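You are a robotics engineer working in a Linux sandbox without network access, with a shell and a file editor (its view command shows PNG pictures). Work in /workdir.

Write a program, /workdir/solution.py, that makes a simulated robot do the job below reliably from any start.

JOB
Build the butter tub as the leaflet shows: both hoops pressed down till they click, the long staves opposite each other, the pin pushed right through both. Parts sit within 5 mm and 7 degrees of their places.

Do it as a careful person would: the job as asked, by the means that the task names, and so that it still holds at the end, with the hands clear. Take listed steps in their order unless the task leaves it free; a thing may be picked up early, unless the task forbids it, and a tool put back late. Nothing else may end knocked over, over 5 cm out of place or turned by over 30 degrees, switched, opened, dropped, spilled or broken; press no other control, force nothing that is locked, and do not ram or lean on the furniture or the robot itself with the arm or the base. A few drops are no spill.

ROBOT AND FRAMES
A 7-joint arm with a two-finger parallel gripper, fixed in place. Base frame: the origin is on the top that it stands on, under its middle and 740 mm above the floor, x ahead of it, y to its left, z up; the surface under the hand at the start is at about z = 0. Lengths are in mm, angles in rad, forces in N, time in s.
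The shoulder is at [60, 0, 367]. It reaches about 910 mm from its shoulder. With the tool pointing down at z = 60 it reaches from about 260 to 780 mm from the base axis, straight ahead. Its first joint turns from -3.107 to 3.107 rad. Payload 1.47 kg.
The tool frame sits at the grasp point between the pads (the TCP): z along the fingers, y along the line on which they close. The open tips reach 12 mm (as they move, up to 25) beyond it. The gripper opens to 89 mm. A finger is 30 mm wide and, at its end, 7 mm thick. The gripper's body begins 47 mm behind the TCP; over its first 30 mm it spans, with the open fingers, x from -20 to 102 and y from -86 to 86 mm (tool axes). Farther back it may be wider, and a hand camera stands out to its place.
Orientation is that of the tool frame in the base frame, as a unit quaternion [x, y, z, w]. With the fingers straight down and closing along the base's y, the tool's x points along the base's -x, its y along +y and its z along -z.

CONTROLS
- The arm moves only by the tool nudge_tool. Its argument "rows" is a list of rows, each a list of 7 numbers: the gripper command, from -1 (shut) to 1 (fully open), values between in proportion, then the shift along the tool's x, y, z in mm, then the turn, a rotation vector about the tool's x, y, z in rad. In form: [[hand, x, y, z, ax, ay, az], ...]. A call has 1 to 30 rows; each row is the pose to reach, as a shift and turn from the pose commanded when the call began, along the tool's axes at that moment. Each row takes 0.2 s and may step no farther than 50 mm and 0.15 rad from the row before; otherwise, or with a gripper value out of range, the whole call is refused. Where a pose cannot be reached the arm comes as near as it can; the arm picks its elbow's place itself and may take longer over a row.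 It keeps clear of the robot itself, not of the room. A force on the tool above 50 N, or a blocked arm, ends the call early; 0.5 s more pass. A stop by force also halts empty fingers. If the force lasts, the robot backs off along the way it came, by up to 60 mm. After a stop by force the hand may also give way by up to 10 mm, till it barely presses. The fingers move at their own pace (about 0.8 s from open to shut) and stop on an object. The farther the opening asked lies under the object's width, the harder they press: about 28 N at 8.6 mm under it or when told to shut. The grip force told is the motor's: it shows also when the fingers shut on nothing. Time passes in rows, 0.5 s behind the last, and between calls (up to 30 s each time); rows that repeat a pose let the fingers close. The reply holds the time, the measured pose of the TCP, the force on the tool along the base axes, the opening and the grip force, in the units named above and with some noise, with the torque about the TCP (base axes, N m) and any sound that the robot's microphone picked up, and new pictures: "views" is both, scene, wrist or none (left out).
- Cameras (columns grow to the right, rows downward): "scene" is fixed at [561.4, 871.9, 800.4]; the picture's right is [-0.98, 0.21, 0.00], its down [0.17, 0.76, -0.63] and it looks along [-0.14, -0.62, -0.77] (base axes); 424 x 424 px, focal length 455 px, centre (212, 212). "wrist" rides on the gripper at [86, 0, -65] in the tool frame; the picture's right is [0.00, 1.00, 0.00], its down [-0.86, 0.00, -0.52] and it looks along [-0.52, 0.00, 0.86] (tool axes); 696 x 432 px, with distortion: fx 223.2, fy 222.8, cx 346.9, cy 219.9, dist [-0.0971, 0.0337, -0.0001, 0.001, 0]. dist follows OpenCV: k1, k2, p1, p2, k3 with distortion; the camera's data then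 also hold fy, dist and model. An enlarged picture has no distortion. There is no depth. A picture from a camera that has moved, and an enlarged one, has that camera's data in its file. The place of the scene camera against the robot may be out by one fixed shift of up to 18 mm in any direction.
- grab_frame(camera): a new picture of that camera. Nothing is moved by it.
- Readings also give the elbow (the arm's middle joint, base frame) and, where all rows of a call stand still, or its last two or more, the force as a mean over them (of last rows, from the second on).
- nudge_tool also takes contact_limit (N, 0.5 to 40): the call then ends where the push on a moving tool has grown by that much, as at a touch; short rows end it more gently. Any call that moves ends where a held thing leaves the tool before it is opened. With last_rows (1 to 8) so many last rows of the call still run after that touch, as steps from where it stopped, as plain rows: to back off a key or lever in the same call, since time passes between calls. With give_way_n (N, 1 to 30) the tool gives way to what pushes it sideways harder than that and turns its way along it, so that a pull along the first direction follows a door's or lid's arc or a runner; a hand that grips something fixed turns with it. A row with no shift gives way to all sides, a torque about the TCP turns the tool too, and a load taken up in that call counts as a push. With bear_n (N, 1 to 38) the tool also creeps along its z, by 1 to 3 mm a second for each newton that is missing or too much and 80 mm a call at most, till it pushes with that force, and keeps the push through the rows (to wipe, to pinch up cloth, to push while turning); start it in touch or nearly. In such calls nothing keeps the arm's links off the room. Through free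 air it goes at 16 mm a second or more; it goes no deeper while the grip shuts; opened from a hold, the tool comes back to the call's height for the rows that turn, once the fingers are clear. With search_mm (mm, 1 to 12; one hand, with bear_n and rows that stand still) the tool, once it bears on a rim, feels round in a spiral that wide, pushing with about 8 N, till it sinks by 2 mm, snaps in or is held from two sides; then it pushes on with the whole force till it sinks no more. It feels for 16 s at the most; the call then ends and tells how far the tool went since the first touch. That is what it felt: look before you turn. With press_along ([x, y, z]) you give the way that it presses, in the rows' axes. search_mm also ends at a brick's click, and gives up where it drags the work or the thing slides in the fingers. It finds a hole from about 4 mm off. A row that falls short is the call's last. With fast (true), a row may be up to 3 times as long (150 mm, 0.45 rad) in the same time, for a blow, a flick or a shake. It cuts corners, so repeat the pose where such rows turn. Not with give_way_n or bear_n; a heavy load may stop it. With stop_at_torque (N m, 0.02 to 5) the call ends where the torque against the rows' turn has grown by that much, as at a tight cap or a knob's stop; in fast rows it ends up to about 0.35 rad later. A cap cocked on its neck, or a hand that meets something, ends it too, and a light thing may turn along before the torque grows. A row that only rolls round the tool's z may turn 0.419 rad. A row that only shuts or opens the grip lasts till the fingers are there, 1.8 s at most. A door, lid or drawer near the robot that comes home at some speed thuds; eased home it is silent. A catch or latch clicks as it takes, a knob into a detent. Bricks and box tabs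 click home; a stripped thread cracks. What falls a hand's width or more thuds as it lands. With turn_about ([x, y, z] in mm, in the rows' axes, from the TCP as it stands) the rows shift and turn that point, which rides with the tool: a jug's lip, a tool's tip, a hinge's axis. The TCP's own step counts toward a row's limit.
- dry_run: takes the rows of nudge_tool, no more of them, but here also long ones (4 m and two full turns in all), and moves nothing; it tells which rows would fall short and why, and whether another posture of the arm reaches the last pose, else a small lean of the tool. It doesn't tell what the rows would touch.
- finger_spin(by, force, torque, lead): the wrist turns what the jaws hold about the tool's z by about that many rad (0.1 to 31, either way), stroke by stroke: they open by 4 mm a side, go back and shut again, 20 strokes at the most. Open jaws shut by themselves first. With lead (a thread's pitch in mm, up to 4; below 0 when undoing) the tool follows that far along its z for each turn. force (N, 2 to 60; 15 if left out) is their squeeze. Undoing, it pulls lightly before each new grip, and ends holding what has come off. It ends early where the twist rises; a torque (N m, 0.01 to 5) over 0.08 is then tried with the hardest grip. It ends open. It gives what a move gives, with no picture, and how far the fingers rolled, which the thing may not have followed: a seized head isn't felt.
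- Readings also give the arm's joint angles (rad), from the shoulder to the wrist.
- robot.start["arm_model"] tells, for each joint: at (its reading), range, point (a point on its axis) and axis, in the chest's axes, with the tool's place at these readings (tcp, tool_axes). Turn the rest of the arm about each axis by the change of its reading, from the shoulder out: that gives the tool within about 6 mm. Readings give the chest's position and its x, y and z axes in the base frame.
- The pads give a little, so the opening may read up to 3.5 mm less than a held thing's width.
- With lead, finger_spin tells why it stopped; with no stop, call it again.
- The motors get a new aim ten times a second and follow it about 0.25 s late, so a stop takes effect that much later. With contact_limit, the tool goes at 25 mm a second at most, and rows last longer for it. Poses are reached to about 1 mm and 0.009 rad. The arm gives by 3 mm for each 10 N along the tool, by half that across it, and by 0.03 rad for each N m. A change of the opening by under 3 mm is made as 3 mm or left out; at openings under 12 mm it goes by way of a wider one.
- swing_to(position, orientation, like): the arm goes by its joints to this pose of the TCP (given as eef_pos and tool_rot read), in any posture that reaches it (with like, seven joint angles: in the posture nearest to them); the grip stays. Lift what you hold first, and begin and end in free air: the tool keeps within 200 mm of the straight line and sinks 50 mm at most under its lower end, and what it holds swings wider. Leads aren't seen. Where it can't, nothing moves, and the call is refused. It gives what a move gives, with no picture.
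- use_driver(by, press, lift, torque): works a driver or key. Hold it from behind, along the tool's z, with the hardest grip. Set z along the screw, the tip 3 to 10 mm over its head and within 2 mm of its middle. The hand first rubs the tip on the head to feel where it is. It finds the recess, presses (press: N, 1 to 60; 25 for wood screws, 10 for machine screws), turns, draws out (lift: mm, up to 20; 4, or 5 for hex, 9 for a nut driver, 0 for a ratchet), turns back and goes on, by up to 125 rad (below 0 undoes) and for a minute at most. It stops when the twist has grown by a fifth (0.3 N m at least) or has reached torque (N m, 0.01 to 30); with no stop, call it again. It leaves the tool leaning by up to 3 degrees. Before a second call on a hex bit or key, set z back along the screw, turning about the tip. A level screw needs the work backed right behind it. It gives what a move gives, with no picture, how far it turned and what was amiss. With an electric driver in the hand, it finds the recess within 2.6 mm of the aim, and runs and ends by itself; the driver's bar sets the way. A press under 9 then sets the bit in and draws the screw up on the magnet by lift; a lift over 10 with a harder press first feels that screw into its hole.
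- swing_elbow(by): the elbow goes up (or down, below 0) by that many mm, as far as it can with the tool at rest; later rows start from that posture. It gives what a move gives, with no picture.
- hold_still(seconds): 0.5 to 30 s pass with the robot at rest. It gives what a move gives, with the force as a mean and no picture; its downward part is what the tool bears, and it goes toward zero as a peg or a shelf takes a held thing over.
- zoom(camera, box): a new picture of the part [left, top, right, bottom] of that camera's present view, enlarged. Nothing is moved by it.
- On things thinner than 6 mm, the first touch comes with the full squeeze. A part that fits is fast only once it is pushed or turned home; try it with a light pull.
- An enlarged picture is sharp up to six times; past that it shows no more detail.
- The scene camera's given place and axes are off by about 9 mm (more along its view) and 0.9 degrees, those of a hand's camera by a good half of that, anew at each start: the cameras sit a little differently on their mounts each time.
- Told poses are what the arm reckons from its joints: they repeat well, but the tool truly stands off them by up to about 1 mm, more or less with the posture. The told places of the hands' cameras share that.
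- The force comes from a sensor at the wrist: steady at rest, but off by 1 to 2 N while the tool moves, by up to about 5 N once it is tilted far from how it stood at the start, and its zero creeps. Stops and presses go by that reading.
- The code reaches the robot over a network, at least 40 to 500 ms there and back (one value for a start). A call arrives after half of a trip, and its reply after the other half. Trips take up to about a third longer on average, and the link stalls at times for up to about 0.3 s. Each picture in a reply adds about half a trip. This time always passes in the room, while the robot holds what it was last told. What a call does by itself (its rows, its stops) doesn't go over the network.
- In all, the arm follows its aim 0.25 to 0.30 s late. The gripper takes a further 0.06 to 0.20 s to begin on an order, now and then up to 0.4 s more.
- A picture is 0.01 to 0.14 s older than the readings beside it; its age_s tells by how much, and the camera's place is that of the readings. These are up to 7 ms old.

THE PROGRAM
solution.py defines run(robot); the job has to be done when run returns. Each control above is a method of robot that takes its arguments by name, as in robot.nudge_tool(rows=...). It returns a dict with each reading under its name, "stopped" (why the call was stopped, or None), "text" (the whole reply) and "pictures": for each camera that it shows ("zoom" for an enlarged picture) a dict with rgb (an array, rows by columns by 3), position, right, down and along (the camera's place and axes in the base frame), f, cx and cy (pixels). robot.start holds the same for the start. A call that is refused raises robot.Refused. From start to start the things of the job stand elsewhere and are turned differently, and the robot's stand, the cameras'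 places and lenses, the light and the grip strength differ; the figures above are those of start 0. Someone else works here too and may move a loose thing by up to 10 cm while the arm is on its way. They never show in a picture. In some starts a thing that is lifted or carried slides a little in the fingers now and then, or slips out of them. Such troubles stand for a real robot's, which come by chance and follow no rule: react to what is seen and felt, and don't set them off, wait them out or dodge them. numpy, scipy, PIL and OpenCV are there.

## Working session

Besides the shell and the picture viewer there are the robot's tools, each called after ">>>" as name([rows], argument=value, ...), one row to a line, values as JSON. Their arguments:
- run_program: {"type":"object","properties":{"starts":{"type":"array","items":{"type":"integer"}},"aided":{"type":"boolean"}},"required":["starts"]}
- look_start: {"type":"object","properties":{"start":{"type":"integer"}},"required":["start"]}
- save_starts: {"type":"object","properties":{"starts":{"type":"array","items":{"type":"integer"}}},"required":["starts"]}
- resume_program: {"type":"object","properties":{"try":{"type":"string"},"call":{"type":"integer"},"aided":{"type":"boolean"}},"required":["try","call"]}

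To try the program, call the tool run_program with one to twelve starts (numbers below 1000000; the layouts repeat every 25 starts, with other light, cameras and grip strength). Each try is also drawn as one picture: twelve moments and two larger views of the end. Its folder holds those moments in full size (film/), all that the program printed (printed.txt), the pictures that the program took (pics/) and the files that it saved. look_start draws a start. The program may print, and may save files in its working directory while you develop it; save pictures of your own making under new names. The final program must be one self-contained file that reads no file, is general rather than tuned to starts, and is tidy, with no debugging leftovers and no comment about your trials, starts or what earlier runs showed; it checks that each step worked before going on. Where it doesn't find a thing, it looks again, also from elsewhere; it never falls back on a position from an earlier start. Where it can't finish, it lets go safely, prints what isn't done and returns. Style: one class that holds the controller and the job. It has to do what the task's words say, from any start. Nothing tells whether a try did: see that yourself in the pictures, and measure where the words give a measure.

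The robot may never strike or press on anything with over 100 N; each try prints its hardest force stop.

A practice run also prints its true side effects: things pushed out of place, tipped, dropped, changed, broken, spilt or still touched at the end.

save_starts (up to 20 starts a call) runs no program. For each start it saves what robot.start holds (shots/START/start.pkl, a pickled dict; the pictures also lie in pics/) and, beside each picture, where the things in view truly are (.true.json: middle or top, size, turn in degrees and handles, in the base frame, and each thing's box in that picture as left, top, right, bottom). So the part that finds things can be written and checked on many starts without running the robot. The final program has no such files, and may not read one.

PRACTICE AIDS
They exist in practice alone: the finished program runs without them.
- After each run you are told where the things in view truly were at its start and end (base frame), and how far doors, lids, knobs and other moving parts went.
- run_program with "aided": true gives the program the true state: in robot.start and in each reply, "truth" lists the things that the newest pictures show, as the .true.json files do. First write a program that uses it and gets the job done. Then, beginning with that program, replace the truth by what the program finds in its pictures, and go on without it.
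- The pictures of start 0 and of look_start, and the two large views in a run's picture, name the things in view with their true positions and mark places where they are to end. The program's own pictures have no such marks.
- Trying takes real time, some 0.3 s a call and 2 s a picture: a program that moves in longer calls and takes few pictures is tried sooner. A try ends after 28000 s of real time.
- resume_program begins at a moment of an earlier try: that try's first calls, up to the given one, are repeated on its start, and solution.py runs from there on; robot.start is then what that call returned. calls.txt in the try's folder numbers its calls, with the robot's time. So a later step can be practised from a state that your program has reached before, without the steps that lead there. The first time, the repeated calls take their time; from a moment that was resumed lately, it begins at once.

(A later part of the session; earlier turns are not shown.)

>>> run_program(starts=[26,35], aided=true)

```text
start 26: the program ran to its end; ended at 369 s after 258 calls; force stops 0; side effects: bt stave7 is still touched; picture: runs/039_start26/film.png
truly, at the start (base frame, mm): long stave middle [397.0, 580.0, 77.0], turned -86.0 degrees; short stave middle [307.0, 574.0, 58.0], turned -86.0 degrees; short stave middle [312.0, 504.0, 58.0], turned -86.0 degrees; short stave middle [317.0, 434.0, 58.0], turned -86.0 degrees; long stave middle [411.0, 370.0, 77.0], turned -86.0 degrees; short stave middle [322.0, 364.0, 58.0], turned -86.0 degrees; short stave middle [402.0, 510.0, 58.0], turned -86.0 degrees; short stave middle [407.0, 440.0, 58.0], turned -86.0 degrees; tub lid middle [168.0, 701.0, 17.0], turned -1.0 degrees; locking pin middle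 [405.0, -37.0, 22.0], turned -77.0 degrees; wide hoop middle [272.0, 54.0, 14.0], turned -85.0 degrees; narrow hoop middle [205.0, -139.0, 10.0], turned -61.0 degrees; tub leaflet middle [565.0, 291.0, 133.0], turned -92.0 degrees; stave stand middle [359.0, 472.0, 11.0], turned -86.0 degrees; tub bottom middle [270.0, 230.0, 15.0], turned -90.0 degrees
truly, at the end (base frame, mm): long stave middle [266.0, 275.0, 85.0], turned -179.0 degrees; short stave middle [330.0, 231.0, 66.0], turned 91.0 degrees; short stave middle [312.0, 273.0, 66.0], turned 137.0 degrees; short stave middle [317.0, 434.0, 58.0], turned -86.0 degrees; long stave middle [271.0, 171.0, 85.0], turned 0.0 degrees; short stave middle [322.0, 364.0, 58.0], turned -86.0 degrees; short stave middle [313.0, 189.0, 66.0], turned 46.0 degrees; short stave middle [200.0, 237.0, 93.0], turned -89.0 degrees; tub lid middle [168.0, 701.0, 17.0], turned -1.0 degrees; locking pin middle [321.0, -180.0, 7.0], turned -90.0 degrees; wide hoop middle [270.0, 230.0, 26.0], turned -52.0 degrees; narrow hoop middle [205.0, -139.0, 10.0], turned -61.0 degrees; tub bottom middle [270.0, 230.0, 15.0], turned -90.0 degrees; stave stand middle [359.0, 472.0, 11.0], turned -86.0 degrees; pin rest middle [404.0, -33.0, 12.0], turned -77.0 degrees; tub leaflet middle [565.0, 291.0, 133.0], turned -92.0 degrees
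ettle [0.8 1.4 0.3]
    lifted long stave in tool [-0.3  0.7 57.7] yaw 0 tilt 0 open 10.1 [410.0, 370.0, 229.0]
    carried long stave in tool [ 0.9  0.3 57.7] yaw 0 tilt 0 open 10.1 [271.0, 159.0, 231.0]
   settle [0.3]
   settle [0.6 1.2 0.2]
stave 0 True 15.801977023313285 [-0.1, 0.2, 1.5]
    -> ([271.0, 171.0, 85.0], 0.0, 0) [270.  171.2   0. ]
choose (-105, 45, -1) flipped False 10 [ 0.2 -0.6  0.6  2.9  0.4  0.8  0.3]
   settle [0.7 1.1 1.  0.4]
    lifted long stave in tool [-0.2 -0.7 56.5] yaw -180 tilt 0 open 10.1 [396.0, 580.0, 229.0]
    carried long stave in tool [-0.1 -1.1 57.9] yaw 180 tilt 1 open 10.1 [270.0, 302.0, 233.0]
   settle [1.9 0.8 0.4]
   settle [0.6 0.7 0.6 0.6]
stave 180 True 16.100909753643464 [0.0, 0.1, 0.5]
    -> ([270.0, 290.0, 85.0], -179.0, 0) [270.  288.9   0. ]
choose (-105, -45, -1) flipped False -12 [ 0.2 -0.2  0.8  2.6  0.2  0.7  0.8]
   settle [1.1 0.7 0.8 0.6]
    lifted short stave in tool [-0.1 -0.5 54.5] yaw -179 tilt 0 open 10.1 [307.0, 573.0, 210.0]
    carried short stave in tool [-1.1 -1.4 54.2] yaw -179 tilt 0 open 10.1 [342.0, 231.0, 213.0]
   settle [1.6 1.2 1.2 0.3]
   settle [1.3 1.1 0.4]
stave 90 True 15.900949499012654 [0.3, -0.2, 1.3]
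    -> ([330.0, 231.0, 66.0], 91.0, 0) [328.9 230.    0. ]
choose (-35, 45, 1) flipped False -12 [ 0.1 -0.2  0.6  2.6  0.2  0.7  2.1]
   settle [0.8 0.6 0.6 1.4]
    lifted short stave in tool [ 0.9  1.  56.5] yaw 1 tilt 0 open 10.1 [403.0, 510.0, 210.0]
    carried short stave in tool [ 2.5  1.3 55.1] yaw 1 tilt 0 open 10.1 [322.0, 180.0, 212.0]
   settle [1.4 1.1 1.2 0.5]
   settle [0.8 1.  0.6 0.8]
stave 45 True 16.208781030695746 [-0.1, -0.3, 0.7]
    -> ([312.0, 189.0, 66.0], 46.0, 0) [311.6 188.4   0. ]
choose (-35, -45, -1) flipped False -11 [ 0.1 -0.4  0.6  2.8  0.3  0.7 -0.4]
   settle [0.6 0.6 0.6 0.6]
    lifted short stave in tool [ 0.4 -1.5 54.3] yaw -180 tilt 0 open 9.7 [312.0, 504.0, 210.0]
    carried short stave in tool [-0.4 -1.1 55. ] yaw -179 tilt 0 open 9.7 [320.0, 282.0, 212.0]
   settle [1.  0.5 0.1]
   settle [0.9 1.7 1.  0.5]
stave 135 True 19.700360933958805 [-0.3, 0.0, 1.0]
    -> ([311.0, 272.0, 66.0], 135.0, 0) [311.6 271.6   0. ]
choose (35, 45, -1) flipped False -11 [ 0.2 -0.1  0.6  2.6  0.1  0.7  1.5]
   settle [0.9 1.3 0.2]
    lifted short stave in tool [ 6.8 -0.9 66.3] yaw -179 tilt 10 open 10.1 [405.0, 447.0, 199.0]
    carried short stave in tool [ 6.6  0.3 65.4] yaw -178 tilt 10 open 10.1 [200.0, 235.0, 200.0]
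FAILED hit going down

start 35: the program ran to its end; ended at 128 s after 91 calls; force stops 4, the hardest at 74 N; side effects: none; picture: runs/039_start35/film.png
truly, at the start (base frame, mm): long stave middle [306.0, 323.0, 77.0], turned -90.0 degrees; short stave middle [216.0, 324.0, 58.0], turned -90.0 degrees; short stave middle [215.0, 254.0, 58.0], turned -90.0 degrees; short stave middle [215.0, 184.0, 58.0], turned -90.0 degrees; long stave middle [304.0, 113.0, 77.0], turned -90.0 degrees; short stave middle [215.0, 114.0, 58.0], turned -90.0 degrees; short stave middle [305.0, 253.0, 58.0], turned -90.0 degrees; short stave middle [305.0, 183.0, 58.0], turned -90.0 degrees; tub lid middle [285.0, 489.0, 17.0], turned 68.0 degrees; locking pin middle [462.0, -257.0, 22.0], turned -53.0 degrees; wide hoop middle [182.0, -260.0, 14.0], turned -85.0 degrees; narrow hoop middle [191.0, -462.0, 10.0], turned -95.0 degrees; tub leaflet middle [548.0, 74.0, 133.0], turned -93.0 degrees; tub bottom middle [270.0, -70.0, 15.0], turned -90.0 degrees; pin rest middle [460.0, -255.0, 12.0], turned -53.0 degrees; stave stand middle [260.0, 219.0, 11.0], turned -90.0 degrees
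truly, at the end (base frame, mm): long stave middle [306.0, 323.0, 77.0], turned -90.0 degrees; short stave middle [216.0, 324.0, 58.0], turned -90.0 degrees; short stave middle [215.0, 254.0, 58.0], turned -90.0 degrees; short stave middle [215.0, 184.0, 58.0], turned -90.0 degrees; long stave middle [304.0, 113.0, 77.0], turned -90.0 degrees; short stave middle [215.0, 114.0, 58.0], turned -90.0 degrees; short stave middle [305.0, 253.0, 58.0], turned -90.0 degrees; short stave middle [305.0, 183.0, 58.0], turned -90.0 degrees; tub lid middle [285.0, 489.0, 17.0], turned 68.0 degrees; locking pin middle [277.0, -80.0, 34.0], turned -64.0 degrees; wide hoop middle [94.0, -287.0, 14.0], turned -89.0 degrees; narrow hoop middle [191.0, -462.0, 10.0], turned -95.0 degrees; tub bottom middle [270.0, -70.0, 15.0], turned -90.0 degrees; stave stand middle [260.0, 219.0, 11.0], turned -90.0 degrees; tub leaflet middle [548.0, 74.0, 133.0], turned -93.0 degrees
stave stand': ([260.0, 219.0, 11.0], -90.0), 'long stave': ([304.0, 113.0, 77.0], -90.0), 'short stave': ([305.0, 183.0, 58.0], -90.0), 'juniper billet': ([590.0, -450.0, 28.0], -92.0)}
choose (np.float64(-0.5235987755982989), -1, np.float64(0.0)) flipped False 0 [-0.6 -0.3 -0.6  2.9 -0.3  0.5  1.8]
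    hover wide hoop in tool [-0.7 70.4 95.5] yaw 35 tilt 0 open 36.0 [182.0, -260.0, 14.0]
   settle [0.1]
    lifted wide hoop in tool [ 68.4 132.6 122.4] yaw 31 tilt 0 open 0.0 [94.0, -287.0, 14.0]
    carried wide hoop in tool [217.9 246.2  62. ] yaw 1 tilt 0 open 0.0 [94.0, -287.0, 14.0]
   settle [0.3]
set False 10.800000000000004
    set wide hoop in tool [217.1 246.1  32.8] yaw 1 tilt 0 open 0.0 [94.0, -287.0, 14.0]
    left wide hoop in tool [216.9 245.   93.5] yaw 1 tilt 0 open 13.9 [94.0, -287.0, 14.0]
spot (np.float64(44.55278640450004), 220, 20, array([ 290., -290.,    0.]))
choose 0 flipped False 4 [-0.   0.4 -0.6  2.2  0.3  0.6  1.3]
    hover locking pin in tool [15.1  0.9 89.6] yaw 0 tilt 0 open 34.0 [462.0, -257.0, 22.0]
   settle [0.7 0.5 0.8 1.1]
    lifted locking pin in tool [16.1 -0.1 19.1] yaw 0 tilt 1 open 7.1 [462.0, -257.0, 82.0]
    carried locking pin in tool [16.  -0.3 18.3] yaw 1 tilt 1 open 7.1 [277.0, -83.0, 82.0]
   settle [1.  0.3]
    laid locking pin in tool [15.1  0.2 53.9] yaw 0 tilt 0 open 0.0 [277.0, -83.0, 34.0]
   settle [0.9 1.3 0.7 0.8]
   !! stopped in row 3: the force on the tool passed its limit at 50 N (the readings are from after the stop); the commanded pose is now the measured one [266.3 -68.8  61.9] [-0.3  0.1 -0.   3.1  0.  -0.   0.7]
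   !! stopped: the force on the tool passed its limit at 52 N (the readings are from after the stop); the commanded pose is now the measured one [266.8 -66.3  62. ] [-0.3  0.1  0.   3.1 -0.  -0.1  0.8]
   !! stopped in row 3: the force on the tool passed its limit at 50 N (the readings are from after the stop); the commanded pose is now the measured one [267.7 -66.2  62.1] [-0.3  0.1  0.   3.1 -0.  -0.1  0.8]
   !! stopped: the force on the tool passed its limit at 74 N (the readings are from after the stop); the commanded pose is now the measured one [268.2 -64.7  63.7] [-0.4  0.1  0.   3.1 -0.  -0.   0.8]
press z75.5 [0. 0. 0.] 0.00| z72.3 [ 0.  1. -0.] 0.00| z67.0 [ 0. -0.  0.] 0.00| z62.2 [0. 0. 2.] 0.00| z61.5 [-0.  4. 26.] 0.00| z61.4 [-0.  1. 28.] 0.00| z62.0 [-2.  3.  7.] 0.00| z62.1 [ 0. -0.  3.] 0.00| z61.3 [-2.  4. 45.] 0.00| z63.7 [ 0. -0.  4.] 0.00|
FAILED no click
```

```bash
cd /workdir && ls && wc -l dev/*.py
```

```text
dev
pics
runs
shots
solution.py
start0
  285 dev/aided1.py
  154 dev/base.py
   12 dev/hand.py
   10 dev/k1.py
   20 dev/kin.py
   12 dev/lay.py
   19 dev/leaf.py
   10 dev/m1.py
   20 dev/m2.py
   49 dev/m3.py
   23 dev/m4.py
    8 dev/mount.py
   11 dev/sheet.py
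   18 dev/t2.py
   17 dev/t3.py
   10 dev/tab.py
   60 dev/vis.py
  738 total
```

```bash
cd /workdir && cat dev/aided1.py
```

```text
import numpy as np
from scipy.spatial.transform import Rotation
np.set_printoptions(precision=1, suppress=True, linewidth=170)
UP = np.array([0, 0, 1.0])
AXIS = np.array([60.0, 0, 0])
def wrap(a): return (a + np.pi) % (2 * np.pi) - np.pi
def way(a): return np.array([np.cos(a), np.sin(a), 0.0])
def bearing(v): return np.arctan2(v[1], v[0])
def turn(v): return Rotation.from_rotvec(v).as_matrix()
def rotvec(R): return Rotation.from_matrix(R).as_rotvec()
def down(yaw): return np.c_[way(yaw), way(yaw - np.pi / 2), -UP]
def heading(R): return bearing(R[:, 0] + np.cross(UP, R[:, 1]))
def radius(p): return np.hypot(p[0] - AXIS[0], p[1])
def at(p, z): return np.array([p[0], p[1], z], float)
class Trouble(Exception): pass

class TubBuilder:
    def __init__(self, robot):
        self.robot = robot; self.hand = 1.0; self.heard = []; self.T = {}; self.n = 0
        self.read(robot.start)
        self.back = bearing(self.p - AXIS)
    def read(self, reply):
        self.reply = reply
        self.p = np.array(reply['eef_pos'], float); self.R = Rotation.from_quat(reply['tool_rot']).as_matrix()
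        self.q = np.array(reply['joint angles']); self.opening = reply['opening']
        for l in reply['text'].split('\n'):
            if l.startswith('heard'): self.heard.append(l)
            if l.startswith(('heard', 'out of')) or l.startswith('stopped') and 'as was asked' not in l: print('   !!', l[:200], self.p, self.q)
        return reply
    def send(self, poses, **options):
        for i in range(0, len(poses), 28):
            part = poses[i:i + 28]
            rows = [[self.hand, *map(float, self.R.T @ (p - self.p)), *map(float, rotvec(self.R.T @ R))] for p, R in part]
            self.read(self.robot.nudge_tool(rows=rows, **options)); self.n += 1
            if self.reply['stopped']: return False
        return True
    def line(self, p, R=None, step=40.0, **options):
        R = self.R if R is None else R
        shift, spin = p - self.p, rotvec(R @ self.R.T)
        n = int(max(1, np.ceil(np.linalg.norm(shift) / step), np.ceil(np.linalg.norm(spin) / .13)))
        poses = [(self.p + shift * k / n, turn(spin * k / n) @ self.R) for k in range(1, n + 1)]
        return self.send(poses, **options)
    def move(self, p, R=None, **options):
        if not self.line(p, R, **options) or np.linalg.norm(self.p - p) > 6: raise Trouble(f'move fell short {p} {self.p} {self.q}')
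    def settle(self, p, R, lever=np.zeros(3)):
        o = []
        for _ in range(4):
            self.move(p, R); e = np.linalg.norm(self.p + self.R @ lever - p - R @ lever); o.append(e)
            if e < .45: break
        print('   settle', np.array(o))
    def touch(self, p, R=None, force=4, step=5):
        self.line(p, R, step=step, contact_limit=force)
        return bool(self.reply['stopped'])
    def grip(self, width):
        self.hand = float(np.clip(width / 44.4 - 1, -1, 1))
        self.read(self.robot.nudge_tool(rows=[[self.hand, 0, 0, 0, 0, 0, 0]] * 2))
        return self.opening
    def across(self, p, R):
        a0, a1 = (wrap(bearing(v - AXIS) - self.back) for v in (self.p, p))
        r0, r1, p0, R0 = radius(self.p), radius(p), self.p, self.R
        roll = self.q[6] + a1 - a0
        spin = roll - wrap(roll - heading(R) + heading(R0))
        rest = rotvec(R0.T @ turn(-spin * UP) @ R)
        t = np.linspace(0, 1, 400)
        path = np.array([AXIS + way(self.back + a0 + s * (a1 - a0)) / ((1 - s) / r0 + s / r1) for s in t])
        run = np.r_[0, np.cumsum(np.linalg.norm(np.diff(path, axis=0), axis=1))] + 1e-6 * t
        n = int(max(1, np.ceil(np.hypot(run[-1], p[2] - p0[2]) / 40), np.ceil((abs(spin) + np.linalg.norm(rest)) / .13)))
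        poses = [(at(path[np.abs(run / run[-1] - s).argmin()], p0[2] + s * (p[2] - p0[2])), turn(s * spin * UP) @ R0 @ turn(s * rest)) for s in np.arange(1, n + 1) / n]
        ok = all(self.send(poses[i:i + 20]) for i in range(0, n, 20))
        if not ok or np.linalg.norm(self.p - p) > 10: raise Trouble(f'travel fell short {p} {self.p} {self.q}')
    def ceiling(self, p):
        return 340 if self.tub is None else np.interp((p - self.tub) @ way(self.right), [-470, -400], [170, 340])
    def travel(self, p, R, z):
        z0, z1 = min(z, self.ceiling(self.p)), min(z, self.ceiling(p))
        if z0 > self.p[2] + 3: self.move(at(self.p, z0))
        self.across(at(p, max(z1, p[2])), R)
        if p[2] < z1 - 1: self.move(p, R)
    @property
    def flipped(self): return abs(self.q[4]) > np.pi / 2
    def strain(self, p, yaw, flipped):
        r = radius(p); off = abs(wrap(bearing(p - AXIS) - yaw))
        near, far = (140, 525) if flipped else (225, 705)
        c = max(0, near - r, r - far) + 100 * max(0, (np.pi - off if flipped else off) - 2.6)
        return c + .3 * max(0, 330 - r) * max(0, off - 1.9)
    def choose(self, options):
        """options: {key: ([(p, yaw)...], cost)}"""
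        cost, flipped, key = min((c + sum(self.strain(p, y, f) for p, y in poses) + 8 * (f != self.flipped), f, k) for k, (poses, c) in options.items() for f in (False, True))
        print('choose', key, 'flipped', flipped, round(cost), self.q)
        if flipped != self.flipped or not flipped and abs(self.q[4]) > .8: self.set_wrist(flipped)
        return key
    def set_wrist(self, flipped):
        p, R = AXIS + 330 * way(self.back) + 330 * UP, down(self.back - np.pi / 2)
        self.travel(p, R, 330)
        like = [self.back + .1, -.2, -.1, 2.1, 2.9, -1.3, -1.4] if flipped else [self.back, -.5, 0, 2.5, 0, 1.15, 1.57]
        self.read(self.robot.swing_to(position=list(p), orientation=list(Rotation.from_matrix(R).as_quat()), like=[float(v) for v in like]))
        print('swing', self.q, self.p - p)
    def press(self, roll_axis=np.zeros(3)):
        def load():
            self.read(self.robot.hold_still(seconds=.5)); return np.array(self.reply['wrist_force']), np.array(self.reply['moment'])
        F0, M0 = load(); F = M = np.zeros(3); self.heard.clear(); o = []
        for push in (5, 10, 15, 20, 24, 28, 32, 35, 38, 38):
            sink = (push - F[2]) / 2.6
            shift = F * [.3, .3, 0] - sink * (UP + .3 * way(bearing(self.p - AXIS)))
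            self.line(self.p + shift, turn(roll_axis * (M @ roll_axis - .006 * F[2]) * .03) @ self.R, step=3)
            F, M = load(); F, M = F - F0, M - M0
            o.append('z%.1f %s %.2f|' % (self.p[2], F.round(), M @ roll_axis))
            if any('snap' in h for h in self.heard): break
        print('press', *o)
        self.line(self.p + UP * (F[2] / 2.6 + 3) + way(bearing(self.p - AXIS)) * F[2] / 2.6 * .3, step=5)
        return any('snap' in h for h in self.heard)
    # truth
    def truth(self, name=None, near=None):
        out = []
        for cam in ('wrist', 'scene'):
            ts = self.robot.grab_frame(camera=cam)['truth']
            for t in ts:
                if 'stave' not in t['name'] or 'stand' in t['name']: self.T[t['name']] = t
            out = [t for t in ts if name and t['name'] == name]
            if near is not None: out = sorted([t for t in out if np.linalg.norm((np.array(t['centre']) - near)[:2]) < 30], key=lambda t: np.linalg.norm(np.array(t['centre']) - near))
            if out or not name: break
        return out[0] if out else None
    def pose(self, t): return at(t['centre'], 0), np.radians(t['yaw'])
    def report(self, name, tag):
        t = self.truth(name, self.p if 'stave' in name else None)
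        if t: print('   ', tag, name, 'in tool', self.R.T @ (np.array(t['centre']) - self.p), 'yaw', round(np.degrees(wrap(np.radians(t['yaw']) - heading(self.R)))), 'tilt', t['tilt'], 'open', self.opening, t['centre'])
        else: print('   ', tag, name, 'not seen')
        return t
    def locate(self, name):
        for _ in range(3):
            c, yaw = self.pose(self.T[name]); a = bearing(c - AXIS); r = radius(c)
            p = AXIS + way(a) * np.clip(r, 240, 500 if self.flipped else 640); z = 240 if 'stand' in name else 150
            self.travel(at(p, z), down(a - np.pi / 2), 290)
            self.truth(name); d, yaw = self.pose(self.T[name])
            if np.linalg.norm(d - c) < 5: break
            print('MOVED', name, c, d)
        return d, yaw
    def survey(self):
        self.tub = None; self.truth()
        for t in self.robot.start['truth']: self.T[t['name']] = t
        self.move(at(self.p, 320))
        for da in (0, -.8):
            a = self.back + da
            self.across(AXIS + 300 * way(a) + 320 * UP, down(a)); self.truth()
            if 'tub bottom' in self.T: break
        self.tub, self.right = self.pose(self.T['tub bottom']); self.back = self.right + np.pi / 2
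        self.set_wrist(False)
        for x in (-250, 0, 280):
            p = self.tub + x * way(self.right) + 60 * way(self.back); a = bearing(p - AXIS)
            self.across(AXIS + np.clip(radius(p), 240, 500) * way(a) + 320 * UP, down(a)); self.truth()
        print({k: (v['centre'], v['yaw']) for k, v in self.T.items()})
    def lean(self, p, R):
        for tilt in np.arange(0, .6, .05):
            if np.hypot(radius(p) - 76 * np.cos(tilt) - 247 * np.sin(tilt), p[2] + 247 * np.cos(tilt) - 76 * np.sin(tilt) - 367) < 636: break
        return turn(np.cross(way(bearing(p - AXIS)), UP) * tilt) @ R, tilt
    def bring_near(self, name, p, yaw, width):
        R, tilt = self.lean(p, down(yaw)); print('bring near', name, tilt)
        self.choose({0: ([(p, yaw)], 0)}); self.grip(width); u = way(bearing(p - AXIS))
        self.travel(p + 70 * UP - 30 * u, R, 150); self.move(p + 25 * UP, R); self.touch(p, R); print(self.grip(0)); self.report(name, 'far')
        self.move(self.p + 15 * UP); q = p - u * (radius(p) - 670)
        self.move(q + 15 * UP, R); self.touch(q - 3 * UP, R, 2); self.grip(width); self.move(self.p + 70 * UP); self.report(name, 'near')
    def hoop(self, name, wall, zg, seat):
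        c, _ = self.locate(name)
        if radius(c) - wall > 700:
            a = bearing(AXIS - c); self.bring_near(name, c + wall * way(a) + zg * UP, a + np.pi / 2, 40); c, _ = self.locate(name)
        opts = {}
        for a in np.radians(np.arange(0, 360, 30)) + self.right:
            for s in (1, -1):
                for b in self.back + np.radians([0, -45, 45]):
                    g = c + wall * way(a); cost = 10 * abs(wrap(a - self.right - 1)) + 5 * abs(b - self.back) + 30 * max(0, -way(b + s * np.pi / 2) @ way(self.right))
                    opts[a, s, b] = [(g, a + s * np.pi / 2), (self.tub + wall * way(b), b + s * np.pi / 2)], cost
        a, s, b = self.choose(opts)
        g, R = c + wall * way(a), down(a + s * np.pi / 2)
        self.grip(36); self.travel(g + 110 * UP, R, 290); self.report(name, 'hover'); self.settle(g + 62 * UP, R)
        if self.touch(g + zg * UP, R, step=8): raise Trouble('hit')
        self.grip(0); z = self.p[2]; self.move(self.p + 100 * UP); self.report(name, 'lifted')
        g, R = self.tub + wall * way(b), down(b + s * np.pi / 2)
        self.travel(g + (z + (40 if seat < 50 else 165)) * UP, R, 290); self.report(name, 'carried')
        self.settle(g + (z + (22 if seat < 50 else 160)) * UP, R)
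        hit = self.touch(g + (z + seat - 3 if seat < 50 else 138) * UP, R); print('set', hit, self.p[2] - z); self.report(name, 'set')
        self.grip(14); self.move(self.p + 60 * UP); self.report(name, 'left')
    def take_pin(self, along, then):
        c, yaw = self.pose(self.truth('locking pin') or self.T['locking pin']); t = self.T['locking pin']
        g = c + along * way(yaw); zg = max(26, t['centre'][2] + 19)
        if radius(g) > 705:
            self.bring_near('locking pin', g + (zg - 2) * UP, yaw, 30); return self.take_pin(along, then)
        self.choose({0: ([(g, yaw)] + then, 0)})
        R = down(yaw); self.grip(34); self.travel(g + (zg + 70) * UP, R, 290 if np.linalg.norm((g - self.p)[:2]) > 60 else zg + 70); t = self.report('locking pin', 'hover')
        if np.linalg.norm(self.pose(t)[0] - c) > 3: print('MOVED pin'); return self.take_pin(along, then)
        self.settle(g + (zg + 20) * UP, R)
        if self.touch(g + zg * UP, R, step=8): raise Trouble('hit')
        self.grip(0); self.move(self.p + 60 * UP); self.report('locking pin', 'lifted')
        return zg - t['centre'][2], t['centre'][2] < 10
    def park(self, along, dz):
        g = self.spot + along * way(self.right); R = down(self.right)
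        self.travel(g + 60 * UP, R, 220); self.report('locking pin', 'carried'); self.touch(g + 20 * UP, R, 2); self.grip(30); self.move(self.p + 80 * UP); self.report('locking pin', 'parked')
    def find_spot(self):
        best = []
        for x in range(220, 420, 10):
            for y in range(-120, 130, 10):
                c = self.tub + x * way(self.right) + y * way(self.back); pts = [c + s * way(self.right) for s in np.linspace(-95, 110, 9)]
                d = 45
                for n, r in (('narrow hoop', 70), ('pin rest', 62)):
                    if n in self.T: d = min(d, min(np.linalg.norm((p - self.T[n]['centre'])[:2]) - r for p in pts))
                d = min(d, min(np.hypot(max(0, p[0] - 131), max(0, abs(p[1]) - 137)) - 40 for p in pts))
                best.append((d - .02 * np.hypot(x - 230, y) - max(0, radius(c) - 560), x, y, c))
        b = max(best, key=lambda b: b[0]); print('spot', b); self.spot = b[3]
    def click_wide(self):
        self.locate('locking pin'); self.find_spot()
        dz, _ = self.take_pin(-15, [(self.tub, self.right + .5)]); R = down(self.right + .5)
        self.travel(self.tub + 100 * UP, R, 290); self.report('locking pin', 'carried')
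        self.settle(self.tub + (55 + dz) * UP, R); self.touch(self.tub + (42 + dz) * UP, R, 2, 3)
        self.grip(20); self.move(self.tub + 88 * UP, R); self.grip(0); self.report('locking pin', 'laid'); self.settle(self.tub + 77 * UP, R)
        ok = self.press(); self.move(self.p + 25 * UP)
        if not ok: raise Trouble('no click')
        dz, _ = self.take_pin(-15, [(self.spot, self.right)]); self.park(-15, dz)
    def staves(self):
        c, yaw = self.locate('stave stand'); self.tub = self.pose(self.truth('tub bottom') or self.T['tub bottom'])[0]
        homes = [(x, y) for y in (45, -45) for x in (105, 35, -35, -105)]
        for k, slot in enumerate((0, 180, 90, 45, 135, -90, -45, -135)):
            long = k < 2; name = 'long stave' if long else 'short stave'; a = self.right + np.radians(slot); goal = self.tub + 58.85 * way(a)
            while True:
                c, yaw = self.pose(self.T['stave stand']); opts = {}
                for x, y in homes:
                    if (y > 0 and abs(x) > 100) == long:
                        g = c + x * way(yaw) + y * way(yaw + np.pi / 2)
                        for s in (1, -1): opts[x, y, s] = [(g, yaw - np.pi / 2 + s * np.pi / 2), (goal, a + s * np.pi / 2)], (-x * .1 if long else -.02 * radius(g))
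                x, y, s = self.choose(opts); g, ty = opts[x, y, s][0][0]; R = down(ty); top = 146 if long else 108
                self.grip(24); self.travel(g + 200 * UP, R, 230); t = self.truth(name, g)
                if t and np.linalg.norm(self.pose(self.T['stave stand'])[0] - c) < 3: break
                print('MOVED stand', c, self.T['stave stand'])
                if np.linalg.norm(self.pose(self.T['stave stand'])[0] - c) < 3: raise Trouble('stave gone')
            homes.remove((x, y)); g, sy = self.pose(t); g = g - .6 * way(sy - np.pi / 2); R = down(sy - np.pi / 2 + s * np.pi / 2); zg = top - 11 if long else top + 5
            self.settle(g + (top + 30) * UP, R)
            if self.touch(g + zg * UP, R, step=8): raise Trouble('hit')
            self.grip(0); foot = self.R.T @ (at(g + [0, 0, 0], 8) - self.p); foot[1] = 0; h = foot[2]
            self.move(self.p + 30 * UP, step=10); self.move(at(self.p, 160 + h)); self.report(name, 'lifted')
            R = down(a + s * np.pi / 2); p = goal - R @ foot
            self.travel(p + 12 * way(a) + 162 * UP, R, 160 + h); self.report(name, 'carried')
            if self.touch(p + 12 * way(a) + 50 * UP, R, step=10): raise Trouble('hit going down')
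            self.settle(p + 6 * way(a) + 48 * UP, R, foot); self.settle(p + 45 * UP, R, foot)
            hit = self.touch(p + 12 * UP, R, 5); print('stave', slot, hit, (self.p + self.R @ foot)[2], self.reply['wrist_force'])
            if (self.p + self.R @ foot)[2] > 20: self.report(name, 'stuck'); raise Trouble('stuck')
            self.grip(22); self.move(at(self.p, 200)); t = self.truth(name, goal); print('    ->', t and (t['centre'], t['yaw'], t['tilt']), goal)
    def click_narrow(self):
        c = self.tub; A = self.back; e = way(A); 
        self.locate('locking pin'); dz, _ = self.take_pin(0, [(c, A)]); R = down(A)
        self.travel(c + 210 * UP, R, 290); self.report('locking pin', 'carried')
        self.settle(c + .5 * e + (135 + dz) * UP, R); self.touch(c + .5 * e + (119 + dz) * UP, R, 2, 3); self.grip(18); self.move(at(self.p, 190)); self.report('locking pin', 'laid')
        opts = {}
        for side in (1, -1):
            for s in (1, -1): opts[side, s] = [(c + 69 * way(A + np.pi + side * .37) + 48 * way(A + side * .26), A + side * .26 + s * np.pi / 2)], 0
        side, s = self.choose(opts); d = way(A + side * .26); ax = np.cross(d, UP); T = turn(ax * np.radians(7.3))
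        R = T @ down(A + side * .26 + s * np.pi / 2); p = c + 69.1 * way(A + np.pi + side * .366) + 114.4 * UP + T @ d * 47.9 - 12 * R[:, 2]
        self.travel(p + 55 * UP, R, 190); self.grip(89); self.move(p + 12 * UP, R); self.settle(p + 4 * UP, R, np.array([0, 0, 12.]))
        ok = self.press(ax); self.move(self.p + 55 * UP)
        if not ok: self.report('locking pin', 'fail'); self.report('narrow hoop', 'fail'); raise Trouble('no click')
        dz, _ = self.take_pin(0, [(self.spot, self.right)]); self.park(0, dz)
    def lid(self):
        c, yaw = self.locate('tub lid')
        if radius(c) > 705:
            self.bring_near('tub lid', c + 46 * UP, min((yaw + np.pi / 2, yaw - np.pi / 2), key=lambda y: abs(wrap(y - bearing(c - AXIS)))), 40); c, yaw = self.locate('tub lid')
        opts = {(s, u): ([(c, yaw + s * np.pi / 2), (self.tub, self.right + u * np.pi / 2)], 0) for s in (1, -1) for u in (1, -1)}
        s, u = self.choose(opts); R = down(yaw + s * np.pi / 2)
        self.grip(36); self.travel(c + 110 * UP, R, 220); self.report('tub lid', 'hover'); self.settle(c + 64 * UP, R)
        if self.touch(c + 44.5 * UP, R): raise Trouble('hit')
        self.grip(0); z = self.p[2]; self.move(self.p + 60 * UP); self.report('tub lid', 'lifted'); R = down(self.right + u * np.pi / 2)
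        self.travel(self.tub + (z + 165) * UP, R, 230); self.report('tub lid', 'carried'); self.settle(self.tub + (z + 158) * UP, R)
        self.touch(self.tub + (z + 106) * UP, R); print('lid', self.p[2] - z); self.report('tub lid', 'set')
        if self.p[2] - z > 113: raise Trouble('lid stuck')
        self.grip(30); self.move(self.p + 70 * UP)
    def pin(self):
        e = way(self.right); self.locate('locking pin'); dz, tilted = self.take_pin(81, [(self.tub + 250 * e, self.right), (self.tub + 80 * e, self.right)])
        R = turn(np.cross(UP, e) * .028) @ down(self.right); p = self.tub + (132.5 + 17.7) * UP
        self.travel(p + 255 * e, R, 200); self.report('locking pin', 'carried'); self.settle(p + 248 * e, R, np.array([-175, 0, 22.]))
        for x in (215, 135, 78):
            hit = self.touch(p + x * e, R, 6); print('pin', hit, (self.p - self.tub) @ e, self.reply['wrist_force'])
            if hit: break
        self.report('locking pin', 'in')
        if (self.p - self.tub) @ e > 90: raise Trouble('pin stuck')
        self.grip(30); self.move(self.p + 70 * UP)
    def run(self):
        try:
            self.survey(); self.hoop('wide hoop', 69.6, 37, 13.4); self.click_wide(); self.staves(); self.hoop('narrow hoop', 66.2, 34, 95); self.click_narrow(); self.lid(); self.pin(); print('DONE', self.n)
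        except Trouble as e: print('FAILED', e)
def run(robot): TubBuilder(robot).run()
```

```bash
cd /workdir && cat dev/vis.py && cat dev/kin.py && cat dev/sheet.py && ls tries | tail -20
```

```text
import numpy as np, cv2
from scipy.spatial.transform import Rotation as Ro
from scipy.optimize import least_squares
np.set_printoptions(precision=3,suppress=True,linewidth=170)
def cam(c,D):
    C=np.c_[c['right'],c['down'],c['along']]
    U,_,V=np.linalg.svd(C); C=U@V
    return np.asarray(c['position'])+C@D[:3], C@Ro.from_rotvec(np.asarray(D[3:6])/1000).as_matrix()
def pj(c,D,P):
    o,C=cam(c,D); q=(P-o)@C; x,y=q[...,0]/q[...,2],q[...,1]/q[...,2]
    if 'dist' in c:
        k1,k2,p1,p2,k3=c['dist']; r2=x*x+y*y; f=1+k1*r2+k2*r2*r2
        x,y=x*f+2*p1*x*y+p2*(r2+2*x*x),y*f+p1*(r2+2*y*y)+2*p2*x*y
    return np.stack([c['f']*x+c['cx'],c.get('fy',c['f'])*y+c['cy']],-1)-.5
def back(c,D,u,z):
    o,C=cam(c,D); u=np.asarray(u,float)+.5
    d=np.stack([(u[...,0]-c['cx'])/c['f'],(u[...,1]-c['cy'])/c['f'],np.ones(u.shape[:-1])],-1)@C.T
    return o+d*((z-o[2])/d[...,2])[...,None]
def circ(c,r,z,n=90,a0=0,a1=2*np.pi):
    a=a0+(np.arange(n)+.5)/n*(a1-a0)
    return np.c_[c[0]+r*np.cos(a),c[1]+r*np.sin(a),np.full(n,z)],np.c_[-np.sin(a),np.cos(a),np.zeros(n)]
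def seg(A,B,n=12):
    A,B=np.asarray(A,float),np.asarray(B,float); t=(np.arange(n)+.5)[:,None]/n
    return A+t*(B-A),np.tile((B-A)/np.linalg.norm(B-A),(n,1))
def hits(img,u,t,reach):
    n=np.c_[-t[:,1],t[:,0]]; s=np.arange(-reach-1,reach+1.01,.5)
    pr=0
    for k in(-2,-1,0,1,2):
        m=(u+k*t)[:,None,:]+s[None,:,None]*n[:,None,:]
        pr=pr+cv2.remap(img,m[...,0].astype('f4'),m[...,1].astype('f4'),cv2.INTER_LINEAR,borderMode=cv2.BORDER_REPLICATE)/5
    g=np.linalg.norm(pr[:,2:]-pr[:,:-2],axis=2); s=s[1:-1]
    k=np.argmax((g*np.exp(-.5*(s/reach)**2))[:,1:-1],1)+1; i=np.arange(len(u))
    a,b,c=g[i,k-1],g[i,k],g[i,k+1]; den=a-2*b+c
    off=s[k]+.5*np.clip(.5*(a-c)/np.where(den<0,den,-1),-1,1)
    H,W=img.shape[:2]
    ok=(b>=a)&(b>=c)&(b>2.5)&(u[:,0]>3)&(u[:,0]<W-4)&(u[:,1]>3)&(u[:,1]<H-4)
    return u+off[:,None]*n,n,ok
def fit(pics,model,x0,free,getD,reaches=(12,8,5,3,2,2),show=None):
    """model(x,eye)-> P,T,vis"""
    x=np.array(x0,float); imgs=[cv2.GaussianBlur(p['rgb'].astype('f4'),(0,0),.8) for p in pics]
    for reach in reaches:
        obs=[]
        for p,im in zip(pics,imgs):
            D=getD(x); eye=cam(p,D)[0]; P,T,v=model(x,eye); u=pj(p,D,P); t=pj(p,D,P+T*.1)-u; t/=np.linalg.norm(t,axis=1)[:,None]
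            h,n,ok=hits(im,u,t,reach); obs.append((eye,h,n,ok&v))
        def res(y):
            z=x.copy(); z[free]=y
            return np.concatenate([((pj(p,getD(z),model(z,e)[0])-h)*n).sum(1)[ok] for p,(e,h,n,ok) in zip(pics,obs)])
        r=least_squares(res,x[free],loss='cauchy',f_scale=max(.5,reach/5),diff_step=None); x[free]=r.x
    print('n',len(r.fun),'med',np.median(abs(r.fun)))
    if show:
        out=[]
        for p,(e,h,n,ok) in zip(pics,obs):
            im=cv2.resize(p['rgb'][:,:,::-1],None,fx=1.2,fy=1.2,interpolation=cv2.INTER_CUBIC); P,T,v=model(x,e); u=pj(p,getD(x),P)
            for a,o,w in zip(u,ok,v):
                if w: cv2.circle(im,tuple(np.int32(((a+.5)*1.2-.5)*16)),14,(0,255,0) if o else (0,0,255),-1,cv2.LINE_AA,4)
            out.append(cv2.resize(im,(835,520)))
        out+=[out[0]*0]*(len(out)%2)
        cv2.imwrite(show,np.vstack([np.hstack(out[i:i+2]) for i in range(0,len(out),2)]))
    return x
import numpy as np,pickle
from scipy.spatial.transform import Rotation as Ro
class Arm:
    def __init__(s,start):
        m=start['arm_model']; s.at=np.array(m['at']); s.rng=np.array(m['range']); o=np.array(start['chest position'])
        s.pt=np.array(m['point'])+o; s.ax=np.array(m['axis']); s.ax/=np.linalg.norm(s.ax,axis=1)[:,None]; s.tcp=np.array(m['tcp'])+o; s.R=Ro.from_matrix(np.array(m['tool_axes']).T).as_matrix()
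    def fk(s,q):
        M=np.eye(3); t=np.zeros(3); P=[];A=[]
        Rs=Ro.from_rotvec(s.ax*(np.asarray(q)-s.at)[:,None]).as_matrix()
        for i in range(7):
            P.append(M@s.pt[i]+t); A.append(M@s.ax[i]); t=t+M@(s.pt[i]-Rs[i]@s.pt[i]); M=M@Rs[i]
        return M@s.tcp+t,M@s.R,np.array(P),np.array(A)
    def ik(s,p,R,q,fix=None):
        q=np.array(q,float); fr=[i for i in range(7) if i!=fix]
        for _ in range(100):
            a,b,P,A=s.fk(q); e=np.r_[(p-a)/300,Ro.from_matrix(R@b.T).as_rotvec()]
            if np.abs(e).max()<1e-4: return q
            J=np.r_[np.cross(A,a-P).T/300,A.T][:,fr]
            d=J.T@np.linalg.solve(J@J.T+1e-3*np.eye(6),e); q[fr]+=d*min(1,.3/abs(d).max())
        return None
import sys,cv2,numpy as np
out=sys.argv[1]; cols=int(sys.argv[2]); sc=float(sys.argv[3]); fs=sys.argv[4:]
ims=[cv2.imread(f) for f in fs]
ims=[cv2.resize(i,None,fx=sc,fy=sc,interpolation=cv2.INTER_CUBIC if sc>1 else cv2.INTER_AREA) for i in ims]
h=max(i.shape[0] for i in ims); w=max(i.shape[1] for i in ims)
rows=(len(ims)+cols-1)//cols
S=np.zeros((rows*h,cols*w,3),np.uint8)
for k,i in enumerate(ims):
    cv2.putText(i,fs[k].split('/')[-1][:-4],(3,12),0,0.45,(0,255,255),1)
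    S[k//cols*h:k//cols*h+i.shape[0],k%cols*w:k%cols*w+i.shape[1]]=i
cv2.imwrite(out,S)ls: cannot access 'tries': No such file or directory
```

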